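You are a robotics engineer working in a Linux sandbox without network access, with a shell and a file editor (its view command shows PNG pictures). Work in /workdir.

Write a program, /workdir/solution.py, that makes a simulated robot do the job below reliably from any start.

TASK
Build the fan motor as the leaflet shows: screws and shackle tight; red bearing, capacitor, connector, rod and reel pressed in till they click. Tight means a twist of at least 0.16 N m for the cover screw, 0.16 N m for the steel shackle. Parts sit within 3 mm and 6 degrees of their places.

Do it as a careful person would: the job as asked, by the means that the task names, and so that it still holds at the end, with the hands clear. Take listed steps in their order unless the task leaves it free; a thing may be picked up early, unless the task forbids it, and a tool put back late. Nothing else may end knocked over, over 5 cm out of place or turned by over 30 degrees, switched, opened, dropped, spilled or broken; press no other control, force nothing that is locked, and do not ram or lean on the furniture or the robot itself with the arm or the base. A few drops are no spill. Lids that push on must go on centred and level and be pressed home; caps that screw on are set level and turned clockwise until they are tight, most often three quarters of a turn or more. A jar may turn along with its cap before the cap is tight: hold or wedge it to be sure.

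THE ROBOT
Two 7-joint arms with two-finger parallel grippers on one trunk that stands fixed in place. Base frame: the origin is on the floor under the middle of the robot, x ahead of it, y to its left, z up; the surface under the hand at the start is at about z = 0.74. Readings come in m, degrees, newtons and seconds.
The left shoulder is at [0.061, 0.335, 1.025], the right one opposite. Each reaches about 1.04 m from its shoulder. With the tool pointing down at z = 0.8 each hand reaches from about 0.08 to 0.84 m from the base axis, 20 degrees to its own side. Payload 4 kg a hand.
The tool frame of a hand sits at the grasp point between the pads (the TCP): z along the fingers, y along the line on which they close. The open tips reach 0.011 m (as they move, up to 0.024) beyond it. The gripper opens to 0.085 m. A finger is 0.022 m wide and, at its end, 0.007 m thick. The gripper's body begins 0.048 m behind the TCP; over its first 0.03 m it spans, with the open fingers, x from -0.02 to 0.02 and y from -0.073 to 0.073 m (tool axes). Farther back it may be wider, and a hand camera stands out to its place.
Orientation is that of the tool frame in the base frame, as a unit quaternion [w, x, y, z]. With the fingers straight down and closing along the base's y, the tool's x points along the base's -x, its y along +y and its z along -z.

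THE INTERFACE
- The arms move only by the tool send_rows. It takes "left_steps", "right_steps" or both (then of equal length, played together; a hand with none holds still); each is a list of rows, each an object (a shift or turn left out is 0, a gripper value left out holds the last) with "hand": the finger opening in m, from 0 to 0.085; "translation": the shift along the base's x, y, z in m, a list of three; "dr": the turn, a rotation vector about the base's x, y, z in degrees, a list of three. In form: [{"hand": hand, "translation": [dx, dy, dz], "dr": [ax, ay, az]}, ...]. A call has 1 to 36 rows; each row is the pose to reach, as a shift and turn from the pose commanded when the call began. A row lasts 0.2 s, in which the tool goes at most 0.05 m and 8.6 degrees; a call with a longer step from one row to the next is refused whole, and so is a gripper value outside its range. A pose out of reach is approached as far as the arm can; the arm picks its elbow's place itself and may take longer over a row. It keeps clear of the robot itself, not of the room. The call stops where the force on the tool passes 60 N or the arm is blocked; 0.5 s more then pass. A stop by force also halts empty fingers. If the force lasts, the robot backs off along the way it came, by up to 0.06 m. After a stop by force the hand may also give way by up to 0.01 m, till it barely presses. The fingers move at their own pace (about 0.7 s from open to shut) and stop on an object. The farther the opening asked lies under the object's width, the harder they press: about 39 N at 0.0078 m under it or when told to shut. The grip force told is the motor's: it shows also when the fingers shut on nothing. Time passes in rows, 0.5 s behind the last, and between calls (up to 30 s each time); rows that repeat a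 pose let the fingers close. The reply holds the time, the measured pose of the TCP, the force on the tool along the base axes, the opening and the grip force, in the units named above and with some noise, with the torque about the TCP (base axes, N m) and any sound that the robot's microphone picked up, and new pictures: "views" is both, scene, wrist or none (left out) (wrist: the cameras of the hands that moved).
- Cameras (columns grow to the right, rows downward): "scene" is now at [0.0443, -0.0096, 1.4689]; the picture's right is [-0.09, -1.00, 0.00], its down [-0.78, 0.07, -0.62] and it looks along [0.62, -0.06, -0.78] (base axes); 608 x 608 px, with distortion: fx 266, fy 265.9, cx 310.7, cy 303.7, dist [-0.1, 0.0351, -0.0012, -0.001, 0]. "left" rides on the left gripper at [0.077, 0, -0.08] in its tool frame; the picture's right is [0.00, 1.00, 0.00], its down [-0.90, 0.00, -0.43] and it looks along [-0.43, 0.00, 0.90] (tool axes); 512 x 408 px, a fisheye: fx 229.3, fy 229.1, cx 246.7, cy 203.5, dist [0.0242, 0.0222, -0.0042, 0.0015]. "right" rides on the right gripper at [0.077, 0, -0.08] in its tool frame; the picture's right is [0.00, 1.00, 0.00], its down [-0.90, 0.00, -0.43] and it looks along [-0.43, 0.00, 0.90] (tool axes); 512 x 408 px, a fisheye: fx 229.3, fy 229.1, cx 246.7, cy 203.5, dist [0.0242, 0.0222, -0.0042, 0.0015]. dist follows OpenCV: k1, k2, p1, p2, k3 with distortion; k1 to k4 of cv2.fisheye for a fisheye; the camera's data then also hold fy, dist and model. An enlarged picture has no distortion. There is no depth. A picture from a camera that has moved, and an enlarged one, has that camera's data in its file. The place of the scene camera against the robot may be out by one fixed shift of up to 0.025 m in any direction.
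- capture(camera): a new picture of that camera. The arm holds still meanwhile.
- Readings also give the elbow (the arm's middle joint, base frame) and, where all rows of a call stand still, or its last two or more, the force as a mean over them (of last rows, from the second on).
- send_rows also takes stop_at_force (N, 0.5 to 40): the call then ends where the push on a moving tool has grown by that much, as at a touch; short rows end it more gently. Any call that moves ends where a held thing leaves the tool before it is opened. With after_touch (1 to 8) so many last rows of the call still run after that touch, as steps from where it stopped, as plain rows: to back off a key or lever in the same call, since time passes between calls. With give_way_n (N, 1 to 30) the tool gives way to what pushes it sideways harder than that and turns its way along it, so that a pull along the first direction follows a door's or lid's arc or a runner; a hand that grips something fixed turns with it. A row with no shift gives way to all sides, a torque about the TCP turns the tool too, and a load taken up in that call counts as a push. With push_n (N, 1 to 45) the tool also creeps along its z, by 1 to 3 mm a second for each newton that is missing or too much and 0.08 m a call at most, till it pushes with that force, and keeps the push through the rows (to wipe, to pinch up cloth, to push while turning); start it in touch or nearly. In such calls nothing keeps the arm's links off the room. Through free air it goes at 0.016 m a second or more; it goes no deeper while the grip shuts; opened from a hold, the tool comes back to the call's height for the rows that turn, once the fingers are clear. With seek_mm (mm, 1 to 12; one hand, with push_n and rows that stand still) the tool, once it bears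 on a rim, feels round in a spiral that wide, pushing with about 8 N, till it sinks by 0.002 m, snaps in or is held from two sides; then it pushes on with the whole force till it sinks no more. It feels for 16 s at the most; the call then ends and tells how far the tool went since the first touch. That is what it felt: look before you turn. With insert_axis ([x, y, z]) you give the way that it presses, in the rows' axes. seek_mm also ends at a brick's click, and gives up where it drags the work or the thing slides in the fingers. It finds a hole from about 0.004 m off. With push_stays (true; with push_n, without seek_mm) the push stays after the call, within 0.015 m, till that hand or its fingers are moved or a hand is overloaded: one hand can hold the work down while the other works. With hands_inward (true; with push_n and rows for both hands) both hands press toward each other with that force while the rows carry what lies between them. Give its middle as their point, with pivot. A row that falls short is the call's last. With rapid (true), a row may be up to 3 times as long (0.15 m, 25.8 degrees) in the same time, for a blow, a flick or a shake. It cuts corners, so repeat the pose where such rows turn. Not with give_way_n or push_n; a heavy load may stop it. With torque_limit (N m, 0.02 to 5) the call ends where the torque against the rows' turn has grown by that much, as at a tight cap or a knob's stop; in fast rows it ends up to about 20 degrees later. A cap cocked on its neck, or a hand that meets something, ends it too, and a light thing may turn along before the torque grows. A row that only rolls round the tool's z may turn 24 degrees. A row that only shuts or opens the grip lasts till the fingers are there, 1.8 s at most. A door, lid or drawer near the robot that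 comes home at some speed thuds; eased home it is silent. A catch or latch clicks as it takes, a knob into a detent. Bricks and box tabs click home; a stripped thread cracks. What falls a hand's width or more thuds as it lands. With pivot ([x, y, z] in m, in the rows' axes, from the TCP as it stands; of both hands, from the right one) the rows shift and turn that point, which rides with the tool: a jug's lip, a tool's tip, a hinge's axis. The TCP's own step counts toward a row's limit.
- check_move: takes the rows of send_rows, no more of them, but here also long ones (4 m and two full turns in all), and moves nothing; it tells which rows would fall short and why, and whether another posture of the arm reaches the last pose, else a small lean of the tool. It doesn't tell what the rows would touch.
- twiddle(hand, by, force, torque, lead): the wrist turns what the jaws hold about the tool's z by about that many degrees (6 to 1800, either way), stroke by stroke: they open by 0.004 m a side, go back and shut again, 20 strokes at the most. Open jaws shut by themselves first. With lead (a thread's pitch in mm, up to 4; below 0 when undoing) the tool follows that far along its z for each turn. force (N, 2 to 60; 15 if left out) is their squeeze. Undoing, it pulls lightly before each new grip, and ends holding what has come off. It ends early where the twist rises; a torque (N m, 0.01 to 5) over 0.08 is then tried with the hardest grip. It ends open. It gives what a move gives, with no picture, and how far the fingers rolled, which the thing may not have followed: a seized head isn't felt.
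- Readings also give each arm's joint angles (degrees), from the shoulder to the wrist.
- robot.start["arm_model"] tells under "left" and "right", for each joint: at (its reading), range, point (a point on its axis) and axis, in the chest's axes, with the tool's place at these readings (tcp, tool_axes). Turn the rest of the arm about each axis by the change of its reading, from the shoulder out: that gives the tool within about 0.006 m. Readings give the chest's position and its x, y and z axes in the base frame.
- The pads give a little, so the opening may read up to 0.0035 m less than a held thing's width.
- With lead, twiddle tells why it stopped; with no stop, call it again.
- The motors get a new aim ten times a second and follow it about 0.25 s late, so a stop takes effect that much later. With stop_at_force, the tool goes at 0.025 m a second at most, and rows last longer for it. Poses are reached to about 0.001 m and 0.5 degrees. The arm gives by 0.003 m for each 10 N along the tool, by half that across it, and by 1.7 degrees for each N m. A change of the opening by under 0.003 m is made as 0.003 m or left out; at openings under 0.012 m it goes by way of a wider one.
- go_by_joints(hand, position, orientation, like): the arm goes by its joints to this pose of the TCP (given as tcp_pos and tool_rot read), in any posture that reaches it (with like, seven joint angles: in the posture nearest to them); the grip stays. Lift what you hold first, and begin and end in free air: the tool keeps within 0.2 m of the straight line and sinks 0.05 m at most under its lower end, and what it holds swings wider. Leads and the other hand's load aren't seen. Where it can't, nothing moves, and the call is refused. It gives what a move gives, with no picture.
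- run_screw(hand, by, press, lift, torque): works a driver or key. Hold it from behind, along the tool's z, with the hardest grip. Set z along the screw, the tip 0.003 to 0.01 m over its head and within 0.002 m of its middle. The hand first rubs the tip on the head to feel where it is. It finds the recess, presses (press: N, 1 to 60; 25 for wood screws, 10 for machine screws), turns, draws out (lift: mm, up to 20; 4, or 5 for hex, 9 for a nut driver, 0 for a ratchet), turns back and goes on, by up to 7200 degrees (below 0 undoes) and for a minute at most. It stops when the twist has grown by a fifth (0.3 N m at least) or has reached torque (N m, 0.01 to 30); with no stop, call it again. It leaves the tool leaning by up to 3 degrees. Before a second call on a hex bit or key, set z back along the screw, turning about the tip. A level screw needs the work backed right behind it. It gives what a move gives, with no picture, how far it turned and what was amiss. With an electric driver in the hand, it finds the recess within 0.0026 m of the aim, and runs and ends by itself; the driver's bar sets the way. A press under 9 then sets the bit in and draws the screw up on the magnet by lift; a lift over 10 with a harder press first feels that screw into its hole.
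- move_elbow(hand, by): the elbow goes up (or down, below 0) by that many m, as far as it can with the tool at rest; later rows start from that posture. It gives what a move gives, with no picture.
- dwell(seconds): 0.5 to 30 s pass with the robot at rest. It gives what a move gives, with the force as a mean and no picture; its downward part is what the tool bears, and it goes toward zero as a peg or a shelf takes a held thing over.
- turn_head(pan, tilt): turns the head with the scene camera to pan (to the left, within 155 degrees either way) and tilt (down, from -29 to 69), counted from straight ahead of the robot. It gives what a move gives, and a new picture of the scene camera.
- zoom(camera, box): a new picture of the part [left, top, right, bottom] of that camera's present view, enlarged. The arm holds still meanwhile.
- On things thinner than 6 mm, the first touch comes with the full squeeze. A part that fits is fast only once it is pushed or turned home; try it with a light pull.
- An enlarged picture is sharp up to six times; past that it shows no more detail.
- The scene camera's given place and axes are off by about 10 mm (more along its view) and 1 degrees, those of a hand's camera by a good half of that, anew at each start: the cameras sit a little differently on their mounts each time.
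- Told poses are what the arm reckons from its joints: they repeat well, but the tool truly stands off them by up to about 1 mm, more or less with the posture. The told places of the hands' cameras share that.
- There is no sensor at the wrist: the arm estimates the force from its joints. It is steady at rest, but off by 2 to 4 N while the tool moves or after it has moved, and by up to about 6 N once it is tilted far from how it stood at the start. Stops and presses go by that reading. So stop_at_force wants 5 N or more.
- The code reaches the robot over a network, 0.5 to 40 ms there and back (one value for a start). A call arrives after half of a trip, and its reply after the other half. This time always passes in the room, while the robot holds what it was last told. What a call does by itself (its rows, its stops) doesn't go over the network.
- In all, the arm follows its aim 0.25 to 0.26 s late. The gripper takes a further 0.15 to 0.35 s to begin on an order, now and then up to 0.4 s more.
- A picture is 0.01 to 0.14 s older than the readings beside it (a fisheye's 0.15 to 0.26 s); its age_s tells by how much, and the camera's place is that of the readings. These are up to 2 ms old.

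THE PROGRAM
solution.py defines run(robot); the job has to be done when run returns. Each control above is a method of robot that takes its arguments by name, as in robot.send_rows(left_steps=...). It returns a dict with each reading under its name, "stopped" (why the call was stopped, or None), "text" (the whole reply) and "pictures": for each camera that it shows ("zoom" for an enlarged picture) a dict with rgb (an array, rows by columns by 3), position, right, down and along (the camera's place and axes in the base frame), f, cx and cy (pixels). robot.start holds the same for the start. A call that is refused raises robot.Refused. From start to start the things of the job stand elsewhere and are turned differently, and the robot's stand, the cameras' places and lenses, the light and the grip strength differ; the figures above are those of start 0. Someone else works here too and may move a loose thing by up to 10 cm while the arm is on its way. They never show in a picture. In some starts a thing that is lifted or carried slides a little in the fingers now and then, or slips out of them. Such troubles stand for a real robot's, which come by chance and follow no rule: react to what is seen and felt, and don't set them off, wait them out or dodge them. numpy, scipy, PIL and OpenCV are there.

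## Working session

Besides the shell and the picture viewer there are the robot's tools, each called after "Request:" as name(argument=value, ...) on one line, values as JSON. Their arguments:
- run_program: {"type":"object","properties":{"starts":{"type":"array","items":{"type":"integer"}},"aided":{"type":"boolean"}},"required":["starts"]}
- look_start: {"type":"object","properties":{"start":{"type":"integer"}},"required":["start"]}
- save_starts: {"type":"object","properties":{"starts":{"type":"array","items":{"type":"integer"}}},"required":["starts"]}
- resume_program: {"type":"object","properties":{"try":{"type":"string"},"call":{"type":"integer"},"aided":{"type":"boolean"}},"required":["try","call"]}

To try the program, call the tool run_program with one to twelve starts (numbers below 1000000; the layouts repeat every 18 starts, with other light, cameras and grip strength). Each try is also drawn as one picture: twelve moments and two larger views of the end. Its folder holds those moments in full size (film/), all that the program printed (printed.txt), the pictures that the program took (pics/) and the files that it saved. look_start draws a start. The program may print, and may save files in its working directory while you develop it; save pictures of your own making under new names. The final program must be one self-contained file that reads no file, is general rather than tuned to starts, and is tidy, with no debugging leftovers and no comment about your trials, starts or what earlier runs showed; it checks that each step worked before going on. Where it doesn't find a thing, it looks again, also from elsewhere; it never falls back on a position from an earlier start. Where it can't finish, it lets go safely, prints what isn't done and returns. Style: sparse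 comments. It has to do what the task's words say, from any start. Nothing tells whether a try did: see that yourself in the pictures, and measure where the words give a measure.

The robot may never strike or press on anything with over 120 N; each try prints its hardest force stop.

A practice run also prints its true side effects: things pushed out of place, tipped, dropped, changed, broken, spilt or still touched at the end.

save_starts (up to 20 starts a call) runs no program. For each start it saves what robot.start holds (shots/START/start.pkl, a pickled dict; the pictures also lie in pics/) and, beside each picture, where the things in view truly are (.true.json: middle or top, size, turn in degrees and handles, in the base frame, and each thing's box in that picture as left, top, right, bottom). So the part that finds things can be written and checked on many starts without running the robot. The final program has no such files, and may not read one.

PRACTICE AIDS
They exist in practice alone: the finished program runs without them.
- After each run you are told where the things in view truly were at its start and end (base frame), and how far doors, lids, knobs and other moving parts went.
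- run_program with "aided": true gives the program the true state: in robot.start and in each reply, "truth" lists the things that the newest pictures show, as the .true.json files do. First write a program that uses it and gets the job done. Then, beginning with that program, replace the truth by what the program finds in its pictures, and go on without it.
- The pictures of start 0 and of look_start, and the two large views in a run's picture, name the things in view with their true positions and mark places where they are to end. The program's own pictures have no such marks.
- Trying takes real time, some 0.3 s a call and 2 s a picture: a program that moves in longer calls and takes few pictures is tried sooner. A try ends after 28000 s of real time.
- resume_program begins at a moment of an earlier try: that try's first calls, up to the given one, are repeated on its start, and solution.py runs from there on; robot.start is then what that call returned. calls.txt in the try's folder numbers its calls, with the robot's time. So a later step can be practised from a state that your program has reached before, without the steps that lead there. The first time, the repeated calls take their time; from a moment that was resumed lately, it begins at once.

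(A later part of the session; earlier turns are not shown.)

```bash
cd /workdir; cat src/a_geom.py src/b_parts.py src/d_arm.py
```

```text
"""Builds the fan motor. Lengths are in millimetres and angles in degrees, except in calls to the robot."""
import contextlib
import copy
import functools
import itertools
from collections import namedtuple

import cv2
import numpy as np
from scipy.spatial import Delaunay
from scipy.spatial.transform import Rotation

X, Y, Z = np.eye(3)


def unit(v):
    v = np.asarray(v, float)
    return v / np.maximum(np.linalg.norm(v, axis=-1, keepdims=True), 1e-9)


def norm(v):
    return float(np.linalg.norm(v))


def turn(axis, degrees):
    return Rotation.from_rotvec(unit(axis) * degrees, degrees=True).as_matrix()


def rotvec(matrix):
    return Rotation.from_matrix(matrix).as_rotvec(degrees=True)


def angle(a, b):
    return float(np.degrees(np.arccos(np.clip(unit(a) @ unit(b), -1, 1))))


def swing(a, b):
    """The shortest turn that takes direction a to direction b."""
    axis = np.cross(a, b)
    return turn(axis if norm(axis) > 1e-9 else np.cross(a, [0.6, 0.8, 0.1]), angle(a, b))


def flat(v):
    return np.array([v[0], v[1], 0.0])


def bearing_of(v):
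    return float(np.degrees(np.arctan2(v[1], v[0])))


def wrap(degrees, period=360):
    return (degrees + period / 2) % period - period / 2


class Pose:
    def __init__(self, p=(0, 0, 0), R=np.eye(3)):
        self.p, self.R = np.array(p, float), np.array(R, float)

    def __matmul__(self, other):
        return Pose(self.R @ other.p + self.p, self.R @ other.R)

    def __call__(self, points):
        return np.asarray(points, float) @ self.R.T + self.p

    def __add__(self, shift):
        return Pose(self.p + shift, self.R)

    def __sub__(self, shift):
        return Pose(self.p - shift, self.R)

    def inv(self):
        return Pose(-self.R.T @ self.p, self.R.T)

    def turned(self, R, about):
        return Pose(about + R @ (self.p - about), R @ self.R)

    def at_height(self, z):
        return Pose((*self.p[:2], z), self.R)

    @property
    def tilt(self):
        return angle(self.R[:, 2], Z)

    @property
    def yaw(self):
        return bearing_of((swing(self.R[:, 2], Z) @ self.R)[:, 0])


# ---------------------------------------------------------------- solids

# Edges are rows of start, end and the normals of both faces; smooth edges show only as outlines.
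Solid = namedtuple("Solid", "triangles edges sharp")


def lathe(profile, sides=24, smooth=()):
    """A solid of revolution about z; the (radius, z) profile runs from below round the outside to the top."""
    profile = np.array(profile, float)
    closed = profile[0, 0] > 0 and profile[-1, 0] > 0 and len(profile) > 2
    a = np.arange(sides + 1) * 2 * np.pi / sides
    spokes = np.c_[np.cos(a), np.sin(a), 0 * a]
    between = unit(spokes[1:] + spokes[:-1])
    rings = [r * spokes / np.cos(np.pi / sides) ** (2 / 3) + z * Z for r, z in profile]
    count = len(profile)
    triangles, edges, sharp, normals = [], [], [], {}
    for i in range(count if closed else count - 1):
        j = (i + 1) % count
        dr, dz = unit(profile[j] - profile[i])
        normals[i] = n = dz * between - dr * Z
        low, high = rings[i], rings[j]
        if profile[i, 0] > 0:
            triangles.append(np.stack([low[:-1], low[1:], high[1:]], 1))
        if profile[j, 0] > 0:
            triangles.append(np.stack([low[:-1], high[1:], high[:-1]], 1))
        if dz:
            edges.append(np.stack([low[:-1], high[:-1], n, np.roll(n, 1, 0)], 1))
            sharp += [False] * sides
    for i in range(count):
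        if profile[i, 0] > 0:
            after, before = normals.get(i), normals.get((i - 1) % count)
            after, before = (before if after is None else after), (after if before is None else before)
            edges.append(np.stack([rings[i][:-1], rings[i][1:], after, before], 1))
            sharp += [i not in smooth] * sides
    return Solid(np.concatenate(triangles), np.concatenate(edges), np.array(sharp))


def prism(polygon, z0, z1):
    """A counter-clockwise polygon drawn out along z."""
    polygon = np.array(polygon, float)
    low, high = (np.c_[polygon, np.full(len(polygon), z)] for z in (z0, z1))
    low2, high2 = np.roll(low, -1, 0), np.roll(high, -1, 0)
    n = unit(np.cross(low2 - low, Z))
    up = np.tile(Z, (len(n), 1))
    cap = [t for t in Delaunay(polygon).simplices
           if cv2.pointPolygonTest(polygon.astype(np.float32), tuple(polygon[t].mean(0)), False) > 0]
    cap = np.array(cap)
    triangles = np.concatenate([np.stack([low, low2, high2], 1), np.stack([low, high2, high], 1),
                                high[cap], low[cap[:, ::-1]]])
    edges = np.concatenate([np.stack([low, low2, n, -up], 1), np.stack([high, high2, n, up], 1),
                            np.stack([low, high, n, np.roll(n, 1, 0)], 1)])
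    return Solid(triangles, edges, np.einsum("ij,ij->i", edges[:, 2], edges[:, 3]) < 0.8)


def box(x0, x1, y0, y1, z0, z1):
    return prism([(x0, y0), (x1, y0), (x1, y1), (x0, y1)], z0, z1)


def spot(x, y, z, radius):
    return moved(lathe([(radius, 0.05), (0, 0.05)], 12), Pose((x, y, z)))


def moved(solid, pose):
    edges = np.concatenate([pose(solid.edges[:, :2]), solid.edges[:, 2:] @ pose.R.T], 1)
    return Solid(pose(solid.triangles), edges, solid.sharp)


def squeezed(solid, factors):
    edges = np.concatenate([solid.edges[:, :2] * factors, unit(solid.edges[:, 2:] / factors)], 1)
    return Solid(solid.triangles * factors, edges, solid.sharp)


def hidden(points, eye, triangles):
    """Which points lie behind one of the triangles, seen from the eye."""
    t = (triangles - eye).astype(np.float32)
    n = normals_of(t)
    facing = np.einsum("ij,ij->i", n, t[:, 0]) < -1e-6
    t, n = t[facing], unit(n[facing]).astype(np.float32)
    rays = (points - eye).astype(np.float32)
    behind = rays @ n.T < np.einsum("ij,ij->i", n, t[:, 0]) - 0.12
    for k in range(3):
        behind &= rays @ np.cross(t[:, k], t[:, k - 1]).T >= 0
    return behind.any(1)


def paint(triangles, size):
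    """For each pixel, the number of the last flat triangle that covers it, or -1."""
    numbers = np.full((size[1], size[0]), -1, np.int32)
    for i, corners in enumerate(np.clip(np.round(triangles * 16), -1e5, 1e5).astype(np.int32)):
        cv2.fillConvexPoly(numbers, corners, i, cv2.LINE_8, 4)
    return numbers


def normals_of(triangles):
    return np.cross(triangles[:, 1] - triangles[:, 0], triangles[:, 2] - triangles[:, 0])


class Shape:
    def __init__(self, spacing, *solids):
        self.solids = solids
        self.triangles = np.concatenate([s.triangles for s in solids])
        edges, sharp = np.concatenate([s.edges for s in solids]), np.concatenate([s.sharp for s in solids])
        along = edges[:, 1] - edges[:, 0]
        length = np.linalg.norm(along, axis=1)
        count = np.maximum(1, np.round(length / spacing)).astype(int)
        self.source = which = np.repeat(np.arange(len(edges)), count)
        share = np.concatenate([(np.arange(c) + 0.5) / c for c in count])
        self.points = edges[which, 0] + share[:, None] * along[which]
        self.tangents, self.normals, self.sharp = unit(along)[which], edges[which, 2:], sharp[which]
        self.lengths = (length / count)[which]
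        self.corners = np.unique(self.triangles.reshape(-1, 3).round(2), axis=0)
        self.low, self.high = self.corners.min(0), self.corners.max(0)
        areas = np.linalg.norm(normals_of(self.triangles), axis=1)
        self.area, self.middle = areas.sum() / 2, Z * np.average(self.triangles[..., 2].mean(1), weights=areas)
        self.skin = np.vstack([self.corners[::len(self.corners) // 200 + 1], self.points[::len(self.points) // 200 + 1]])
        self.radius = np.linalg.norm(self.corners - self.middle, axis=1).max()

    def outline(self, eye):
        """The indices of the edge points that show from the eye, given in the shape's frame."""
        front = np.einsum("ikj,ij->ik", self.normals, eye - self.points) > 0
        shown = np.flatnonzero(np.where(self.sharp, front.any(1), front[:, 0] != front[:, 1]))
        return shown[~hidden(self.points[shown], eye, self.triangles)]
# ---------------------------------------------------------------- the parts, with z up and the origin at the foot

EAR_ANGLES = (180, 60, -60)
EAR_RADIUS = 85.0
UPRIGHT = Pose(R=[[0, 0, 1], [1, 0, 0], [0, 1, 0]])


def ears(z0, z1):
    ear = prism([(77, -11.6), (92.6, -9.3), (93.6, -8), (93.6, 8), (92.6, 9.3), (77, 11.6)], z0, z1)
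    return [moved(s, Pose(R=turn(Z, a))) for a in EAR_ANGLES for s in (ear, spot(EAR_RADIUS, 0, z1, 2.8))]


def circle_of(count, radius, phase=0.0):
    return [radius * turn(Z, phase + 360 * i / count)[:2, 0] for i in range(count)]


def race(outer, seal, bore, height):
    return Shape(1.2, lathe([(outer - 0.8, 0), (outer, 1), (outer, height - 1), (outer - 0.8, height),
                             (seal[0], height), (seal[1], height), (bore + 0.8, height), (bore, height - 1),
                             (bore, 0.5)], 32))


def pocket(y, half_x, half_y, z0, z1):
    return [box(-half_x - 1.5, half_x + 1.5, y + s * half_y - 0.75 + 0.75 * s, y + s * half_y + 0.75 + 0.75 * s, z0, z1)
            for s in (-1, 1)] + [box(s * (half_x + 0.75) - 0.75, s * (half_x + 0.75) + 0.75, y - half_y, y + half_y, z0, z1)
                                 for s in (-1, 1)]


def fork(x0, x1):
    prong = [(3.4, 36), (14.9, 36), (12, 49.7), (5.8, 49.7), (3.4, 45.3)]
    return [moved(s, UPRIGHT) for s in (prism(prong, x0, x1), prism([(-y, z) for y, z in prong[::-1]], x0, x1),
                                        box(-14.9, 14.9, 18.9, 36, x0, x1))]


POCKETS = {"capacitor": -26.0, "connector": 24.0}
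DOTS = {"capacitor": (-10, 10), "connector": (-9, 0, 9)}
SHAPES = {
    "base": Shape(3, lathe([(0, 0), (52, 0), (79.2, 18.3), (79.2, 29), (75.7, 29), (74.5, 27.7), (74.5, 21.4),
                            (64.1, 21.5), (50.5, 4), (22, 3), (22.1, 8.8), (17.1, 8.8), (16.3, 3), (0, 3)], 48),
                  *ears(19, 29)),
    "red bearing": race(16, (13, 9.2), 6.2, 10),
    "ring": Shape(3, lathe([(74, 0), (74, 11.5), (74, 14), (61.3, 14), (61.3, 11.5), (61.3, 0)], 48)),
    "stator": Shape(2, lathe([(0, 0), (6, 0), (6, 15), (59.6, 15), (59.6, 29.2), (9.5, 29.2), (9.5, 34.4),
                              (7.4, 34.4), (7.4, 92.8), (6, 94.3), (0, 94.3)], 32)),
    "spacer": Shape(1.2, lathe([(11.4, 0), (11.4, 8), (8.5, 8), (7.75, 7), (7.75, 1), (8.5, 0)], 32)),
    "blue bearing": race(17.5, (14.5, 10.8), 7.75, 11),
    "cover": Shape(3, lathe([(79.2, 0), (79.2, 10.4), (68, 10.4), (53.2, 24.2), (24.1, 24.2), (24.1, 35),
                             (12.15, 35), (12.15, 32), (19, 32), (19, 21), (52, 21), (74.5, 7), (74.5, 0)], 48),
                   *ears(0, 4), *[spot(x, y, 24.2, 3.3) for x, y in circle_of(12, 39.6)]),
    "screw": Shape(0.6, lathe([(0, 0), (1.9, 0), (2.4, 0.6), (2.4, 12), (4.5, 12), (4.5, 15), (3.5, 16.1), (0, 16.1)], 16, smooth=(2,))),
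    "bracket": Shape(2, lathe([(11.6, 0), (11.6, 6), (42.2, 6), (42.2, 9.3), (11.6, 9.3), (11.6, 18.6), (8.6, 18.6),
                               (7.8, 17.8), (7.8, 0)], 32),
                     *pocket(POCKETS["capacitor"], 18.3, 8.8, 9.3, 13.3),
                     *pocket(POCKETS["connector"], 14.3, 6.8, 9.3, 13.3)),
    "capacitor": Shape(1.5, box(-18, 18, -8.5, 8.5, 0, 26), *[spot(x, 0, 26, 1.8) for x in DOTS["capacitor"]]),
    "connector": Shape(1.2, box(-14, 14, -6.5, 6.5, 0, 18), *[spot(x, 0, 18, 2.2) for x in DOTS["connector"]]),
    "rod": Shape(2, lathe([(0, 0), (13.4, 0), (13.4, 43), (10.25, 43), (10.25, 123.5), (5.8, 123.5), (5.8, 138.5),
                           (0, 138.5)])),
    "canopy": Shape(2.5, lathe([(51, 0), (48.2, 35.4), (17.9, 57.8), (17.9, 78), (11.5, 78), (10.9, 77), (10.9, 56),
                                (46, 34), (49, 0)], 40)),
    "shackle": Shape(1.5, lathe([(0, 0), (13.9, 0), (13.9, 16)]), box(-14.5, 14.5, -14.9, 14.9, 16, 18.9),
                     *fork(11.5, 14.5), *fork(-14.5, -11.5)),
    "reel": Shape(1.2, lathe([(0, 0), (2.9, 0), (2.9, 7.5), (15, 7.5), (16.7, 9), (16.7, 13), (14, 18), (16.7, 23),
                              (16.7, 27), (15, 28.5), (2.9, 28.5), (2.9, 36), (0, 36)], 32, smooth=(4, 5, 7, 8))),
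    "driver": Shape(2, lathe([(0, 0), (0.8, 0), (2.85, 4), (2.95, 15), (2.95, 102.7)], 16, smooth=(1, 2)),
                    squeezed(lathe([(0, 102.7), (9.9, 102.7), (12.9, 105.2), (13.9, 110.7), (12.8, 126.1), (16.2, 145),
                                    (16.9, 166), (17, 188), (16.3, 197), (9.5, 202.5), (0, 204)],
                                   smooth=(1, 2, 3, 5, 6, 8, 9)), (0.91, 1, 1))),
}
SCREWS = ("screw 1", "screw 2", "screw 3")
SHAPES.update(dict.fromkeys(SCREWS, SHAPES["screw"]))

# The board's origin is the middle of its top; the leaflet's is the middle of its foot.
STRIP_HOLES = np.array([(-75, -210 + y, 0.0) for y in (35, 0, -35)])
SHAPES["board"] = Shape(6, box(-160, 160, -390, 390, -12, 0), box(-84, -66, -257.5, -162.5, 0, 8),
                        box(-87, -63, -289, -284.5, 0, 4.5), box(-87, -63, -315.5, -311, 0, 4.5),
                        moved(lathe([(35, 0), (35, 8.4), (20, 8.4), (20, 0)]), Pose((-85, 150, 0))),
                        moved(lathe([(50, 0), (50, 17), (30, 17), (30, 0)]), Pose((85, 180, 0))))
SHAPES["leaflet"] = Shape(6, moved(box(0, 2, -210, 210, 0, 297), Pose(Z, turn(Y, 27))))
BASE_ON_BOARD = Pose((-35, 0, 0))


def finger_tip(width):
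    """How far the tips reach beyond the TCP."""
    return np.sqrt(57.15 ** 2 - (width / 2 - 6.2) ** 2) - 32.6


def hand_boxes(width, play=0):
    """The hand as boxes in the tool's frame, from the pads back; play is how much farther each finger opens."""
    gap, wide, tip = width / 2, width / 2 + play, finger_tip(width)
    finger = [(-11, 11, gap, wide + 6.5, tip - 37.5, tip), (-7.5, 7.5, gap + 6.5, wide + 13.5, tip - 40, tip - 6),
              (-17.5, 17.5, gap + 1, wide + 34, tip - 56, tip - 39), (-19.5, 19.5, gap + 10, 63 + wide / 3, -95, tip - 54)]
    fingers = [(b[0], b[1], *sorted((s * b[2], s * b[3])), b[4], b[5]) for b in finger for s in (1, -1)]
    return np.array(fingers + [(-15, 15, -30, 30, -100, -48), (-38, 38, -38, 38, -180, -98),
                               (-56, -29, -21, 21, -123, -83), (30, 101, -17, 17, -126, -81),
                               (30, 84, -46, 46, -174, -130), (-46, 46, -46, 46, -340, -180)], float)


def hand_triangles(width):
    return np.concatenate([box(*b).triangles for b in hand_boxes(width)[:9] + [-0.6, 0.6] * 3])


@functools.lru_cache(None)
def hand_points(width, play, thorough=True):
    """Points on the fingers, and more widely spaced ones on the rest of the hand."""
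    clouds = []
    for limits, spacing in zip(hand_boxes(width, play).reshape(-1, 3, 2), [3] * 4 + [5] * 2 + [12] * 8):
        counts = np.ceil(np.ptp(limits, axis=1) / spacing).astype(int) + 1 if thorough else np.full(3, 2)
        index = np.indices(counts).reshape(3, -1).T
        index = index[((index == 0) | (index == counts - 1)).any(1)]
        clouds.append((limits[:, 0] + index / (counts - 1) * np.ptp(limits, axis=1)).astype(np.float32))
    return np.vstack(clouds[:6]), np.vstack(clouds[6:])
# ---------------------------------------------------------------- arms

class Trouble(Exception):
    """A step did not work."""


DOWN = np.diag([-1.0, 1.0, -1.0])
UPPER_ARM, FOREARM, WRIST_TO_TCP = 421.0, 314.0, 309.5


def tool_turn(yaw, pointing=-Z):
    return swing(-Z, pointing) @ turn(Z, yaw) @ DOWN


def tool_yaw(R):
    return bearing_of((swing(R[:, 2], -Z) @ R @ DOWN)[:, 0])


def between(start, goal, by, count):
    """Poses from start to goal, turning by that much about the vertical."""
    yaw = tool_yaw(start.R)
    return [Pose(start.p + share * (goal.p - start.p),
                 tool_turn(yaw + share * by, start.R[:, 2] + share * (goal.R[:, 2] - start.R[:, 2])))
            for share in np.linspace(0, 1, count + 1)]


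def lens_matrix(lens):
    return np.array([[lens["f"], 0, lens["cx"]], [0, lens.get("fy", lens["f"]), lens["cy"]], [0, 0, 1]])


def window(lens, local, radius):
    """The box of a camera's picture that holds a ball, given in the camera's frame."""
    middle, half = local[:2] / local[2], radius / local[2] * np.hypot(1, local[:2] / local[2])
    rim = np.c_[middle + half * np.array([(-1, 0), (0, -1), (1, 0), (0, 1)]), np.ones(4)]
    project = cv2.fisheye.projectPoints if lens.get("model") == "fisheye" else cv2.projectPoints
    pixels = project(rim[None], np.zeros(3), np.zeros(3), lens_matrix(lens), np.array(lens.get("dist", np.zeros(4)), float))[0]
    size = np.array(lens["rgb"].shape[1::-1])
    corners = np.clip(pixels.reshape(4, 2)[[0, 1, 2, 3], [0, 1, 0, 1]], 0, np.tile(size, 2))
    if local[2] < 10 or min(corners[2:] - corners[:2]) < 12:
        raise Trouble("the place is out of the camera's view")
    return [int(round(c)) for c in corners]


class Arm:
    def __init__(self, robot, side, readings):
        self.robot, self.side, self.readings = robot, side, readings
        self.sign = 1 if side == "left" else -1
        self.lens = robot.start["pictures"][side]
        self.lens_pose = self.pose.inv() @ View(self.lens).told
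        self.mount, self.tint = Pose(), 0
        self.aim = self.pose
        self.clicks = 0
        self.load = None
        model = robot.start["arm_model"][side]
        self.shoulder = (np.array(model["point"][1]) + robot.start["chest position"]) * 1000
        self.roll_sign = -np.sign(np.dot(model["axis"][6], model["tool_axes"][2]))
        self.park = Pose((330, 470 * self.sign, 1080), tool_turn(180 + 30 * self.sign))

    def read(self, name):
        return np.array(self.readings[f"{self.side}_{name}"], float)

    @property
    def pose(self):
        return Pose(self.read("tcp_pos") * 1000, Rotation.from_quat(np.roll(self.read("tool_rot"), -1)).as_matrix())

    @property
    def width(self):
        return float(self.read("gripper_width")) * 1000

    @property
    def roll(self):
        """The last joint's angle, counted like the tool's yaw."""
        return self.roll_sign * self.read("joint angles")[6]

    @property
    def camera(self):
        """The camera's pose in the tool's frame."""
        return self.lens_pose @ self.mount

    def call(self, name, **arguments):
        try:
            reply = getattr(self.robot, name)(**arguments)
        except self.robot.Refused as refusal:
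            raise Trouble(f"{name} was refused: {refusal}")
        self.readings.update(reply)
        log_call(self, name, arguments, reply)  #dev
        heard = [line for line in reply["text"].splitlines() if line.startswith("heard")]
        self.clicks += any("snap" in line or "click" in line for line in heard)
        return reply

    def posture(self, R, p):
        """With the elbow up: the distance from shoulder to wrist, the wrist's bend and its roll."""
        span = p - WRIST_TO_TCP * R[..., 2] - self.shoulder
        distance = np.linalg.norm(span, axis=-1, keepdims=True)
        along = span / distance
        out = (UPPER_ARM ** 2 - FOREARM ** 2 + distance ** 2) / (2 * distance)
        elbow = out * along + np.sqrt(np.maximum(UPPER_ARM ** 2 - out ** 2, 0)) * unit(Z - along * along[..., 2:])
        x, y, z = np.moveaxis(np.einsum("...i,...ij->...j", unit(span - elbow), R), -1, 0)
        return distance[..., 0], np.degrees(np.arccos(np.clip(z, -1, 1))), np.degrees(np.arctan2(y, x))

    def strain(self, R, p):
        """How awkward tool poses are for this arm; infinite if out of reach."""
        distance, bend, roll = self.posture(R, p)
        reached = (distance > 290) & (distance < 720) & (bend > 15) & (bend < 110) & (abs(roll) < 155)
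        return np.where(reached, (roll / 125) ** 4 + ((distance - 505) / 195) ** 6 + (bend / 105) ** 8, np.inf)

    def route(self, goals, step=45, swivel=7.5, start=None):
        """Poses through the goals, turning the way round that the wrist allows."""
        poses, at = [], start or self.aim
        roll = self.posture(at.R, at.p)[2]
        if start is None:
            roll = self.roll + wrap(roll - self.roll)
        for goal in goals:
            by = wrap(tool_yaw(goal.R) - tool_yaw(at.R))
            roll += wrap(np.diff([self.posture(q.R, q.p)[2] for q in between(at, goal, by, 8)])).sum()
            if abs(roll) > 180 and abs(by) > 25 or abs(roll) > 215:
                by, roll = by + wrap(roll) - roll, wrap(roll)
            samples = between(at, goal, by, 12)
            turning = 12 * max(norm(rotvec(b.R @ a.R.T)) for a, b in zip(samples, samples[1:]))
            poses += between(at, goal, by, int(np.ceil(max(norm(goal.p - at.p) / step, turning / swivel, 1))))[1:]
            at = goal
        return poses

    def rows(self, poses, width=None):
        hand = {} if width is None else {"hand": float(np.clip(width, 0, 85)) / 1000}
        return {self.side + "_steps": [{"translation": ((q.p - self.aim.p) / 1000).tolist(),
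                                        "dr": rotvec(q.R @ self.aim.R.T).tolist(), **hand} for q in poses]}

    def reaches(self, goals):
        try:
            return "every row is in reach" in self.call("check_move", **self.rows(self.route(goals, 400, 50)))["text"]
        except Trouble:
            return False

    def send(self, poses, width=None, **options):
        reply = self.call("send_rows", **self.rows(poses, width), **options)
        astray = norm(self.pose.p - poses[-1].p) > 15 or norm(rotvec(self.pose.R @ poses[-1].R.T)) > 6
        self.aim = self.pose if reply["stopped"] or astray or "push_n" in options else poses[-1]
        return reply

    def move(self, *goals, width=None, step=45):
        poses = self.route(goals, step) + [goals[-1]]
        for first in range(0, len(poses), 30):
            stopped = self.send(poses[first:first + 30], width)["stopped"]
            if stopped:
                raise Trouble(f"the {self.side} arm stopped: {stopped}")
        if norm(self.pose.p - goals[-1].p) > 8:
            raise Trouble(f"the {self.side} arm fell short")

    def feel(self, goal, force=7):
        """Moves slowly toward a pose till the hand touches something; returns the way that is left."""
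        self.send((self.route([goal], 5) + [goal])[:36], stop_at_force=force)
        return norm(goal.p - self.pose.p)

    def settle(self, goal, lift=1.0):
        """Reaches a pose closely: a fading sway frees the joints from sticking."""
        for _ in range(3):
            fading = [goal.turned(turn(Z, 0.4 * a), goal.p) + np.multiply((1, 1, lift), a)
                      for a in (1.6, -1.3, 1, -0.75, 0.5, -0.25, 0, 0)]
            self.send(self.route([goal], 20)[:-1] + fading)
            self.aim = self.pose
            if norm(self.pose.p - goal.p) < 0.35:
                break

    def grip(self, width):
        self.send([self.aim], width)

    def twist(self):
        """The torque about the vertical, as a mean of some readings."""
        return np.mean([self.call("dwell", seconds=0.5)[self.side + "_torque"][2] for _ in range(3)])

    def seeing(self, eye, R):
        """The tool's pose that puts the camera at a point."""
        return Pose(eye - R @ self.camera.p, R)

    def view(self, point, radius):
        local = (self.pose @ self.camera).inv()(point)
        reply = self.call("zoom", camera=self.side, box=window(self.lens, local, radius))
        return View(reply["pictures"]["zoom"], self.mount, self.pose(hand_triangles(self.width)), self.tint)
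```

```bash
cd /workdir; cat src/i_hands.py src/j_job.py
```

```text
# ---------------------------------------------------------------- picking up and putting down

# Poses in the tool's frame: the one believed, and the one that the picture gave when it was last taken.
Load = namedtuple("Load", "name width pose pictured match")
IN_HAND = (0.3, 0.005, 0.3, 0, 0.5, 0.1)


def widest_play(ground, name, tool, width, most):
    """How far each finger can open beyond a thing, with some room to spare."""
    for play in np.arange(most, 3, -1.5):
        if clearance(ground, tool.R, tool.p, width, play, slack=2)[0] > floor_margin(name) - 1:
            return play
    return 3


class Hands(Workshop):
    def recheck(self, arm, name, pose):
        """The pose of a thing right under the hand, if it is still there."""
        shape, point = SHAPES[name], pose(SHAPES[name].middle)
        piece = self.finder.piece(arm.view(point, min(shape.radius + 14, 115)), name, point, 12)
        slid = [found for _, found in sweep(piece, shape, [pose], 5, np.clip(shape.radius / 25, 0.4, 1))]
        fits = [refine([piece], shape, start, 1.8, (1e3, 1e3, 0.01, 0, 0, 1e3)) for start in [pose] + slid]
        score, found = max(((likeness(piece, name, fit), fit) for fit in fits), key=lambda f: f[0])
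        log("  recheck", name, score, found.p - pose.p)  #dev
        keep("recheck", piece, [(name, found)], before=pose)  #dev
        if score < 0.8 * LIKELY:
            raise Trouble(f"the {name} is no longer where it was")
        self.places[name] = found
        return found

    def pick(self, plan):
        arm, name, ground = plan.arm, plan.name, self.bench.relief(plan.name)
        tool = plan.start @ plan.grasp
        room = clearance(ground, tool.R, tool.p, plan.width, 3)[0]
        self.travel(arm, way_in(tool, 45), plan.width + 2 * widest_play(ground, name, tool, plan.width, 9))
        pose = self.recheck(arm, name, plan.start)
        tool = pose @ plan.grasp
        arm.move(way_in(tool, 40))
        if all(arm.feel(way_in(tool, 3), force) > 2.5 for force in (7, 10)):
            raise Trouble(f"the fingers met something on the way to the {name}")
        arm.settle(way_in(tool, 2.5), lift=0.4)
        if room < 1.2:
            arm.feel(tool - 4 * Z, 6)
            higher = arm.pose.p[2] - tool.p[2] + room
            log("  touch", higher, room, arm.read("wrist_force"))  #dev
            pose += np.clip(higher, -2.5, 2.5) * Z
            arm.move(arm.aim + 1.0 * Z)
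            pose = self.recheck(arm, name, pose)
            arm.settle((pose @ plan.grasp) + (0.5 - room) * Z, lift=0)
        else:
            arm.move(tool)
        self.close_on(arm, name, plan.width, pose)
        arm.move(way_in(arm.aim, 30), step=15)

    def close_on(self, arm, name, width, pose):
        """Grips a thing and measures how it sits between the pads."""
        shape = SHAPES[name]
        arm.grip(0)
        log("  grip", name, arm.width, width, arm.pose.p, arm.pose.R[:, 2], *told(self, name, pose))  #dev
        if not width - 3.6 < arm.width < width + 1.8:
            raise Trouble(f"the fingers did not close on the {name}")
        del self.places[name]
        view = self.sight(arm, name, pose(shape.middle), min(shape.radius + 10, 100))
        pose = refine([view], shape, pose, 2, (0.3, 0.3, 0.01, 0, 0, 100))
        pictured = refine([view], shape, pose, 0.6, IN_HAND, arm.pose.R)
        arm.load = Load(name, width, arm.pose.inv() @ pose, arm.pose.inv() @ pictured, support([view], shape, pictured))
        log("  held", arm.load.pose(shape.middle), arm.load.pictured(shape.middle), pose.tilt, arm.load.match)  #dev
        keep("held", view, [(name, pose)])  #dev

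    def holds(self, arm):
        return arm.load is not None and arm.width > arm.load.width - 4.5

    def gauge(self, arm):
        """Notes how far the load has slid in the fingers."""
        load, tool = arm.load, arm.pose
        if not self.holds(arm):
            raise Trouble(f"the {load.name} has left the fingers")
        shape, expected = SHAPES[load.name], tool @ load.pictured
        view = arm.view(expected(shape.middle), min(shape.radius + 16, 100))
        found = refine([view], shape, expected, 1.2, IN_HAND, tool.R)
        if support([view], shape, found) < 0.85 * load.match:
            pads = tool((finger_tip(load.width) - 5) * Z)
            starts = [expected.turned(turn(tool.R[:, 1], a), pads) - down * Z
                      for a in spread(6, 12, 20, 30) for down in (0, 3, 6, 10)]
            fits = [refine([view], shape, pose, 2, IN_HAND, tool.R) for _, pose in sweep(view, shape, starts, 4, 0.6)[:5]]
            found = max([found] + fits, key=lambda pose: support([view], shape, pose) + 0.05 * (pose is found))
        shift = np.linalg.norm(view.project(found(shape.skin)) - view.project(expected(shape.skin)), axis=1)
        shift = shift.mean() / view.scale(found.p)
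        log("  gauge", shift, tool.inv()(found(shape.middle)) - load.pictured(shape.middle), rotvec(tool.R.T @ found.R @ load.pictured.R.T), support([view], shape, found), arm.width)  #dev
        keep("gauge", view, [(load.name, found)], before=expected)  #dev
        if shift > 0.3:
            pictured = tool.inv() @ found
            arm.load = load._replace(pose=pictured @ load.pictured.inv() @ load.pose, pictured=pictured)
        log("  in hand", *told(self, load.name, arm.pose @ arm.load.pose))  #dev

    def release(self, arm, lands=None):
        load, ground = arm.load, self.bench.relief()
        arm.grip(load.width + 2 * widest_play(ground, load.name, arm.pose + 2 * Z, load.width, 6))
        self.places[load.name], arm.load = lands or arm.pose @ load.pose, None
        arm.move(way_in(arm.aim, 45), step=20)

    def put_down(self, arm, target):
        self.travel(arm, target @ arm.load.pose.inv() + 25 * Z)
        self.gauge(arm)
        tool = target @ arm.load.pose.inv()
        arm.move(tool + 12 * Z)
        arm.feel(tool - 3 * Z, 6)
        arm.move(arm.aim + 0.6 * Z)
        log("  put", (arm.pose @ arm.load.pose).p - target.p)  #dev
        self.release(arm, target)

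    def recover(self, arm):
        """Empties a hand without dropping anything and lifts it clear."""
        arm.aim = arm.pose
        if arm.load and not self.holds(arm):
            shape, last = SHAPES[arm.load.name], arm.pose @ arm.load.pose
            self.places[arm.load.name] = self.bench.relief().rest(shape, last.R, last(shape.middle))
            arm.load = None
        if arm.load:
            shape, ground = SHAPES[arm.load.name], self.bench.relief()
            arm.move(way_in(arm.aim, 30), step=15)
            held = arm.pose @ arm.load.pose
            for place in free_places(ground, self.bench.board, min(shape.radius, 80), 4):
                target = held + flat(place - held(shape.middle))
                target -= ground.gap(target(shape.skin)) * Z
                tool = target @ arm.load.pose.inv()
                if clearance(ground, tool.R, tool.p, arm.load.width, 3)[0] > -8 and arm.reaches([tool]):
                    return self.put_down(arm, target)
            arm.feel(arm.aim - 170 * Z)
            self.release(arm)
        elif norm(arm.pose.p - arm.park.p) > 20:
            if arm.read("grasp_force") > 5 and arm.width > 2:
                arm.grip(arm.width + 10)
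            arm.move(arm.aim - 60 * arm.aim.R[:, 2] if arm.aim.R[2, 2] > -0.45 else way_in(arm.aim, 30), step=20)
# ---------------------------------------------------------------- the job

# Seats are poses on the host. Entries are heights over the seat at which a part meets a narrow fit; it may be let
# go as high as drop, and a part that clicks in stands as high as proud before that.
Step = namedtuple("Step", "name host seats entries drop proud", defaults=(0, 0))
EARS = [Pose(EAR_RADIUS * turn(Z, a) @ X - 3 * Z) for a in EAR_ANGLES]
LOWER_STEPS = [
    Step("red bearing", "base", [Pose(4 * Z)], (5,), drop=3.2, proud=3),
    Step("ring", "base", [Pose(22 * Z)], (7,), drop=5),
    Step("stator", "base", [Pose(5.5 * Z)], (16, 8.5)),
    Step("spacer", "stator", [Pose(34.4 * Z)], (60,)),
    Step("blue bearing", "stator", [Pose(42.4 * Z)], (52,)),
    Step("cover", "base", [Pose(29 * Z)], (10, 1)),
    *(Step(name, "cover", EARS, (7,), drop=3.2) for name in SCREWS),
]
UPPER_STEPS = [
    Step("bracket", "stator", [Pose(53.5 * Z)], (41,)),
    *(Step(name, "bracket", [Pose((0, POCKETS[name], 9.3))], (4,), proud=2) for name in ("connector", "capacitor")),
    Step("rod", "stator", [Pose(73 * Z)], (21.5,), proud=5),
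    Step("canopy", "rod", [Pose(-14.5 * Z)], (97,), drop=26),
    Step("shackle", "rod", [Pose(130.5 * Z)], (8,)),
    Step("reel", "shackle", [Pose((-18, 0, 39.5), ON_SIDE)], (28,), proud=3),
]
SCREW_TRAVEL, SHACKLE_TRAVEL = 5, 5
TIGHT = 0.26
FROM_BEHIND = Pose(180 * Z, DOWN)


def misfit(name, pose, seat):
    """How far a part is from a seat, in shares of what may pass."""
    middle = SHAPES[name].middle
    turning = min(norm(rotvec(pose.R @ R @ seat.R.T)) for R in SYMMETRIES[name])
    if len(SYMMETRIES[name]) >= 24 or name == "shackle":
        turning = min(angle(pose.R[:, 2], way * seat.R[:, 2]) for way in ((1, -1) if name == "reel" else (1,)))
    lenient = 2 if name in SCREWS else 1
    return max(norm(pose(middle) - seat(middle)) / 2.8, turning / 5 / lenient, (name == "cover") * turning / 1.5)


class Job(Hands):
    def seats(self, step):
        seats = [self.places[step.host] @ seat for seat in step.seats]
        return [seat for seat in seats if step.name not in SCREWS
                or all(norm(seat.p - self.places[name].p) > 20 for name in SCREWS if name in self.mounted)]

    def attempt(self, what, action, tries):
        """Repeats an action till it reports that it is done, emptying the hands after each mishap."""
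        for _ in range(tries):
            try:
                if action():
                    return
            except Trouble as trouble:
                print(f"{what}: {trouble}")
                log("TROUBLE", what, trouble)  #dev
                self.clear_hands()
        raise Trouble(f"{what} did not succeed")

    def clear_hands(self):
        for arm in sorted(self.arms, key=lambda arm: arm.load is not None):
            for _ in range(2):
                with contextlib.suppress(Trouble):
                    self.recover(arm)
                    if self.other(arm).load:
                        self.park(arm)
                    break

    def mount(self, step):
        """Moves a part toward its seat; True once it sits there."""
        name = step.name
        self.locate(name)
        arm = self.arm_for(self.places[name](SHAPES[name].middle))
        seat = min(self.seats(step), key=lambda seat: misfit(name, self.places[name] - step.proud / 2 * Z, seat))
        clicks = self.clicks()
        if misfit(name, self.places[name] - step.proud / 2 * Z, seat) > 1:
            planner = Planner(self.arms, self.bench, name, self.seats(step), step.drop, arm)
            plan = planner.plan(self.make_ready, step.entries[0])
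            log("plan", name, plan.arm.side, plan.final, plan.width, (plan.start @ plan.grasp).R[:, 2], (plan.target @ plan.grasp).R[:, 2], plan.target.p)  #dev
            arm = plan.arm
            self.pick(plan)
            if not plan.final:
                self.put_down(arm, plan.target)
                return False
            seat = self.insert(arm, step, self.places[step.host].inv() @ plan.target)
            if name == "shackle":
                seat = self.screw_on_shackle(arm)
            self.release(arm, seat)
        if step.proud and self.clicks() == clicks:
            self.press(arm, name, seat)
        self.verify(arm, name, seat)
        self.mounted.append(name)
        return True

    def clicks(self):
        return sum(arm.clicks for arm in self.arms)

    def insert(self, arm, step, on_host):
        """Lowers the load into a seat on its host, and returns that seat."""
        shape = SHAPES[step.name]
        large = shape.radius > 55 and step.name != "rod"
        for _ in range(3):
            seat, ground = self.places[step.host] @ on_host, self.bench.relief()
            tool = seat @ arm.load.pose.inv()
            aside = -0.9 * shape.high[1] * large * flat(tool.R[:, 0])
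            over = 18 + max(step.entries[0], *(-ground.widened(6).gap(seat(shape.skin) + shift) for shift in (aside, 0)))
            self.travel(arm, tool + aside + over * Z)
            self.measure_motor(arm)
            if step.host != "base" or not large:
                middle = (self.places[step.host] @ on_host)(shape.middle)
                self.measure(arm, step.host, np.r_[middle[:2], self.bench.relief().widened(6).at(middle)], 32)
            self.gauge(arm)
            seat = self.places[step.host] @ on_host
            if self.lower(arm, step, seat @ arm.load.pose.inv(), over):
                return seat
            arm.move(arm.aim.at_height(tool.p[2] + over), step=15)
        raise Trouble(f"the {step.name} does not go into its place")

    def lower(self, arm, step, tool, over):
        hand_down = -clearance(self.bench.relief(), tool.R, tool.p, arm.load.width, 0.5)[0]
        if hand_down > step.drop + 1.5:
            raise Trouble(f"the fingers are in the way of the {step.name}")
        end, enough = max(hand_down, -2), max(hand_down, step.proud, 0) + 1.6
        arm.move(tool + over * Z, tool + (step.entries[0] + 6) * Z, step=15)
        for entry, below in zip(step.entries, step.entries[1:] + (None,)):
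            arm.settle(tool + (entry + 3) * Z)
            log("  settled", arm.pose.p - tool.p, rotvec(arm.pose.R @ tool.R.T), *told(self, step.name, arm.pose @ arm.load.pose, step.host))  #dev
            height, limit = (end, enough) if below is None else (below + 3, below + 4.5)
            for force in (7, 11, None, 11):
                if force:
                    arm.feel(arm.aim.at_height(tool.p[2] + height), force)
                else:
                    reply = arm.send([arm.aim] * 4, push_n=12, seek_mm=3, insert_axis=[0, 0, -1])
                    log("  seek", reply["text"].split("\n")[0], reply["stopped"])  #dev
                log("  lowered", force, arm.pose.p - tool.p, height, limit, arm.read("wrist_force"))  #dev
                if not self.holds(arm):
                    raise Trouble(f"the {step.name} has left the fingers")
                if arm.pose.p[2] - tool.p[2] < limit:
                    break
            else:
                return False
        if step.proud and hand_down < -1:
            arm.send([arm.aim] * 10, push_n=24)
            log("  pushed", arm.pose.p - tool.p, arm.read("wrist_force"), arm.clicks)  #dev
            arm.move(arm.aim + 2 * Z)
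        return True

    def press(self, arm, name, seat):
        """Presses a part home with the shut fingers."""
        top = np.r_[seat(SHAPES[name].middle)[:2], seat(SHAPES[name].corners)[:, 2].max()]
        ground, clicks = self.bench.relief(name), self.clicks()
        tools = [Pose(top + finger_tip(0) * Z, tool_turn(tool_yaw(arm.aim.R) + a)) for a in spread(*range(15, 181, 15))]
        tool = next((q for q in tools if clearance(ground, q.R, q.p, 0, 0, slack=2)[0] > 2 and arm.reaches([q])), None)
        if tool is None:
            raise Trouble(f"the fingers cannot press the {name}")
        self.travel(arm, tool + 14 * Z, 0)
        arm.settle(tool + 9 * Z)
        arm.feel(tool - 3 * Z)
        log("  on top", arm.pose.p - tool.p)  #dev
        for force in (25, 42):
            arm.send([arm.aim] * 10, push_n=force)
            log("  pressed", arm.pose.p - tool.p, arm.read("wrist_force"), self.clicks() - clicks)  #dev
            if self.clicks() > clicks:
                break
        arm.move(tool + 45 * Z, step=20)
        arm.grip(50)

    def verify(self, arm, name, seat):
        shape = SHAPES[name]
        view = self.sight(arm, name, seat(shape.middle), min(shape.radius + 10, 100))
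        found = refine([view], shape, seat, 2.5, (0.02, 0.02, 0.002, 0, 0, 1), rounds=8)
        log("verify", name, found(shape.middle) - seat(shape.middle), found.tilt, found.yaw - seat.yaw, misfit(name, found, seat), support([view], shape, found), *told(self, name, found))  #dev
        keep("verify", view, [(name, found)], before=seat)  #dev
        if misfit(name, found, seat) > 1 or support([view], shape, found) < 0.2:
            self.places[name] = found
            raise Trouble(f"the {name} does not sit in its place")
        self.places[name] = seat

    # ------------------------------------------------------------ the shackle

    def hold_rod(self, arm):
        """Takes the rod from the side, below the other hand, so that it cannot turn."""
        rod = self.places["rod"]
        turns = [tool_turn(-arm.sign * a, turn(Z, -arm.sign * a) @ unit((1, 0, -dip))) for a in range(30, 121, 15) for dip in (0.2, 0.35)]
        tools = sorted((Pose(rod(93 * Z) - 10 * R[:, 2], R) for R in turns), key=lambda q: arm.strain(q.R, q.p) - q.R[2, 2])
        for tool in tools:
            back = tool.R[:, 2]
            if arm.reaches([Pose(tool.p - 170 * back, arm.park.R).at_height(1060), tool - 170 * back, tool]):
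                break
        else:
            raise Trouble("the other hand does not reach the rod")
        arm.move(Pose(tool.p - 170 * back, arm.park.R).at_height(1060), tool - 170 * back, tool - 70 * back, width=50)
        view = self.sight(arm, "rod", rod(100 * Z), 40)
        tool += refine([view], SHAPES["rod"], rod, 4, (1e3, 1e3, 1e3, 0.1, 0.1, 1e3)).p - rod.p
        arm.move(tool, step=20)
        arm.settle(tool)
        arm.grip(0)
        log("  rod held", arm.width, arm.read("wrist_force"), back, arm.read("joint angles"))  #dev

    def turn_till_tight(self, arm, axis, rest):
        """Turns on in small steps till the torque shows that a thread is tight."""
        for _ in range(7):
            twist = arm.twist() - rest
            log("    twist", twist, arm.read("wrist_force"), arm.roll, arm.pose.p)  #dev
            if twist > TIGHT:
                return True
            arm.send([arm.aim.turned(turn(Z, -7), axis)] * 2)
        return False

    def screw_on_shackle(self, arm):
        holder, width = self.other(arm), arm.load.width
        self.hold_rod(holder)
        start = arm.pose @ arm.load.pose
        axis, turned = start.p, 0
        for _ in range(14):
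            rest, yaw = arm.twist(), tool_yaw(arm.pose.R)
            by = np.clip(arm.roll + 125, 8, 270)
            rows = [arm.aim.turned(turn(Z, -a), axis) - (0.8 + 1.75 * a / 360) * Z for a in np.linspace(0, by, int(by / 8) + 2)]
            stopped = arm.send(rows + rows[-1:], torque_limit=0.22)["stopped"]
            turned += (yaw - tool_yaw(arm.pose.R) + 20) % 360 - 20
            log("  stroke", turned, (arm.pose @ arm.load.pose).p - start.p, stopped, arm.read("wrist_force"), rest, arm.roll, *told(self, "shackle", arm.pose @ arm.load.pose))  #dev
            if stopped and self.turn_till_tight(arm, axis, rest):
                break
            arm.move(arm.aim + 0.8 * Z)
            if arm.roll < -60:
                held = arm.pose
                arm.grip(56)
                arm.send([held.turned(turn(Z, a), axis) for a in np.linspace(7.5, 180, 24)])
                arm.grip(0)
                if not width - 3.6 < arm.width < width + 3:
                    raise Trouble("the shackle has left the stud")
        else:
            raise Trouble("the shackle does not get tight")
        tight = arm.pose @ arm.load.pose
        arm.send([arm.aim.turned(turn(Z, 1), axis)])
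        holder.grip(50)
        holder.move(holder.aim - 170 * holder.aim.R[:, 2])
        holder.move(Pose(holder.aim.p, holder.park.R).at_height(1060), holder.park)
        rod = self.places["rod"]
        return Pose(rod((130.5 - SHACKLE_TRAVEL) * Z), turn(Z, tight.yaw))

    # ------------------------------------------------------------ the screws

    def hand_over(self, giver, grasp, axis):
        """Passes the screwdriver to the other hand, which takes it with this grasp."""
        taker, shape, board = self.other(giver), SHAPES["driver"], self.bench.board
        toward = np.sign(axis[1])
        sideways, lengthways = tool_turn(90 * toward, axis * (1, 1, -1)), tool_turn(180, -axis)
        driver = Pose(board((-40, -170 * toward, 230)) - 124 * axis, sideways @ GRASPS["driver"].R[0].T)
        if grasp is FROM_BEHIND:
            self.travel(giver, driver @ giver.load.pose.inv())
        else:
            self.travel(giver, Pose(driver(FROM_BEHIND.p), lengthways))
        driver, R = giver.pose @ giver.load.pose, lengthways if grasp is FROM_BEHIND else sideways
        tool = Pose(driver(grasp.p[2] * Z) - abs(grasp.p[0]) * R[:, 2], R)
        for back, reach in ((130, 0), (55, 5), (15, 2)):
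            taker.move(tool - back * R[:, 2], width=56)
            if not reach:
                continue
            view = taker.view(driver(140 * Z), 60).around(driver(140 * Z), 120, [giver.pose(hand_triangles(giver.width))])
            found = refine([view], shape, driver, reach, (0.3, 0.3, 1e3, 0.1, 0.1, 3), driver.R, 9)
            log("  handover", found(grasp.p) - driver(grasp.p), support([view], shape, found))  #dev
            keep("handover", view, [("driver", found)], before=driver)  #dev
            tool += found(grasp.p[2] * Z) - driver(grasp.p[2] * Z)
            driver = found
        taker.settle(tool)
        taker.grip(0)
        log("  taken", taker.width, taker.read("wrist_force"), giver.read("wrist_force"))  #dev
        if not 22 < taker.width < 36 or not self.holds(giver):
            raise Trouble("the other hand missed the screwdriver")
        giver.grip(56)
        held = taker.pose.inv() @ driver
        giver.load, taker.load = None, Load("driver", taker.width, held, held, 0.4)
        giver.move(giver.aim - 110 * giver.aim.R[:, 2])
        giver.move(Pose(giver.aim.p, tool_turn(tool_yaw(giver.aim.R))) + 60 * giver.sign * Y, giver.park)
        return taker

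    def aim_driver(self, arm, name):
        """Measures the screw's head and the driver's tip from just above it; returns the middle of the head."""
        shape = SHAPES["driver"]
        head = self.places[name](SHAPES[name].high[2] * Z)
        R = tool_turn(bearing_of(head - arm.shoulder) + 180)
        self.travel(arm, Pose(head + 22 * Z - R @ arm.load.pose.p, R))
        if not self.holds(arm):
            raise Trouble("the screwdriver has left the fingers")
        driver = arm.pose @ arm.load.pose
        views = [arm.view(driver(80 * Z), 70), arm.view(driver(8 * Z), 28)]
        fits = [refine(views, shape, driver - slid * Z, 4, (0.02, 0.02, 1e3, 0.3, 0.3, 0.3), driver.R, 8) for slid in (0, 6, 12)]
        found = max(fits, key=lambda pose: support(views, shape, pose))
        arm.load = arm.load._replace(pose=arm.pose.inv() @ found, pictured=arm.pose.inv() @ found)
        log("  tip", arm.load.pose.p, found.tilt, support(views, shape, found))  #dev
        [keep("tip", v, [("driver", found)], before=driver) for v in views]  #dev
        self.measure_motor(arm)
        self.measure(arm, name, self.places[name](14 * Z), 20)
        return self.places[name](SHAPES[name].high[2] * Z)

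    def drive(self, arm, name):
        """Turns a screw in, stroke by stroke; False if the bit needs setting in anew."""
        head = self.aim_driver(arm, name)
        tip = arm.load.pose.p
        first = tool_yaw(arm.pose.R) + 136 - arm.roll

        def at(turned, z):
            R = tool_turn(first - turned)
            return Pose(np.r_[head[:2], z] - R @ tip, R)

        arm.move(at(0, head[2] + 8))
        arm.settle(at(0, head[2] + 3))
        arm.feel(at(0, head[2] - 5), 5)
        depths = [arm.pose(tip)[2]]
        log("  on head", arm.pose(tip) - head, arm.roll, arm.read("wrist_force"))  #dev
        arm.move(arm.aim + 4 * Z)
        arm.settle(at(0, depths[0] + 3), lift=0.5)
        rest, tight = arm.twist(), False
        while len(depths) < 5 or depths[-1] < depths[-4] - 0.8:
            z = min(depths) - 4.5
            arm.send([at(0, z + above) for above in (4, 2, 0, 0)])
            stopped = arm.send([at(22.7 * k, z - 0.05 * k) for k in range(1, 13)], torque_limit=0.2)["stopped"]
            depths.append(arm.pose(tip)[2])
            log("  stroke", arm.pose(tip) - head, arm.read("wrist_force"), arm.read("torque")[2] - rest, arm.roll, stopped and stopped[:60], *told(self, name, self.places[name]))  #dev
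            if stopped:
                tight = self.holds(arm) and self.turn_till_tight(arm, head, rest)
                arm.send([arm.aim.turned(turn(Z, 6), head)])
                break
            above = depths[-1] + 5.5
            arm.send([at(272.4, above - 3)] + [at(22.7 * k, above) for k in range(12, -1, -1)])
        arm.move(arm.aim + 25 * Z, step=15)
        cover = self.places["cover"]
        lowest = cover.p[2] + EARS[0].p[2] - SCREW_TRAVEL
        self.places[name] = self.places[name].at_height(max(lowest, self.places[name].p[2] - depths[0] + depths[-1] + 1))
        log("  driven", tight, depths[-1] - cover.p[2])  #dev
        return tight and depths[-1] < lowest + SHAPES[name].high[2]

    def tighten_screws(self):
        self.locate("driver")
        home = levelled("driver", self.places["driver"])
        self.driver_home = self.driver_home or home
        plan = Planner(self.arms, self.bench, "driver", [self.driver_home], 0, self.arms[1]).plan(self.make_ready, 0)
        self.pick(plan)
        if self.untight:
            axis = unit((0, -plan.arm.sign, 1))
            arm = self.hand_over(plan.arm, FROM_BEHIND, axis)
            for name in list(self.untight):
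                if any(self.drive(arm, name) for _ in range(4)):
                    self.untight.remove(name)
            self.hand_over(arm, plan.grasp, axis)
        self.put_down(plan.arm, plan.target)
        return not self.untight

    def build(self):
        self.driver_home, self.untight = None, list(SCREWS)
        self.begin()
        for step in LOWER_STEPS:
            self.attempt(f"fitting the {step.name}", lambda: self.mount(step), 9)
        self.attempt("tightening the screws", self.tighten_screws, 3)
        for step in UPPER_STEPS:
            self.attempt(f"fitting the {step.name}", lambda: self.mount(step), 9)


def run(robot):
    job = Job(robot)
    try:
        job.build()
        print("The fan motor is built.")
    except Trouble as trouble:
        missing = [step.name for step in LOWER_STEPS + UPPER_STEPS if step.name not in job.mounted]
        print(f"Giving up: {trouble}. Not fitted: {', '.join(missing)}. Not tight: {', '.join(job.untight) or 'nothing'}.")
    if job.bench:
        job.clear_hands()
        for arm in job.arms:
            with contextlib.suppress(Trouble):
                job.park(arm)
```

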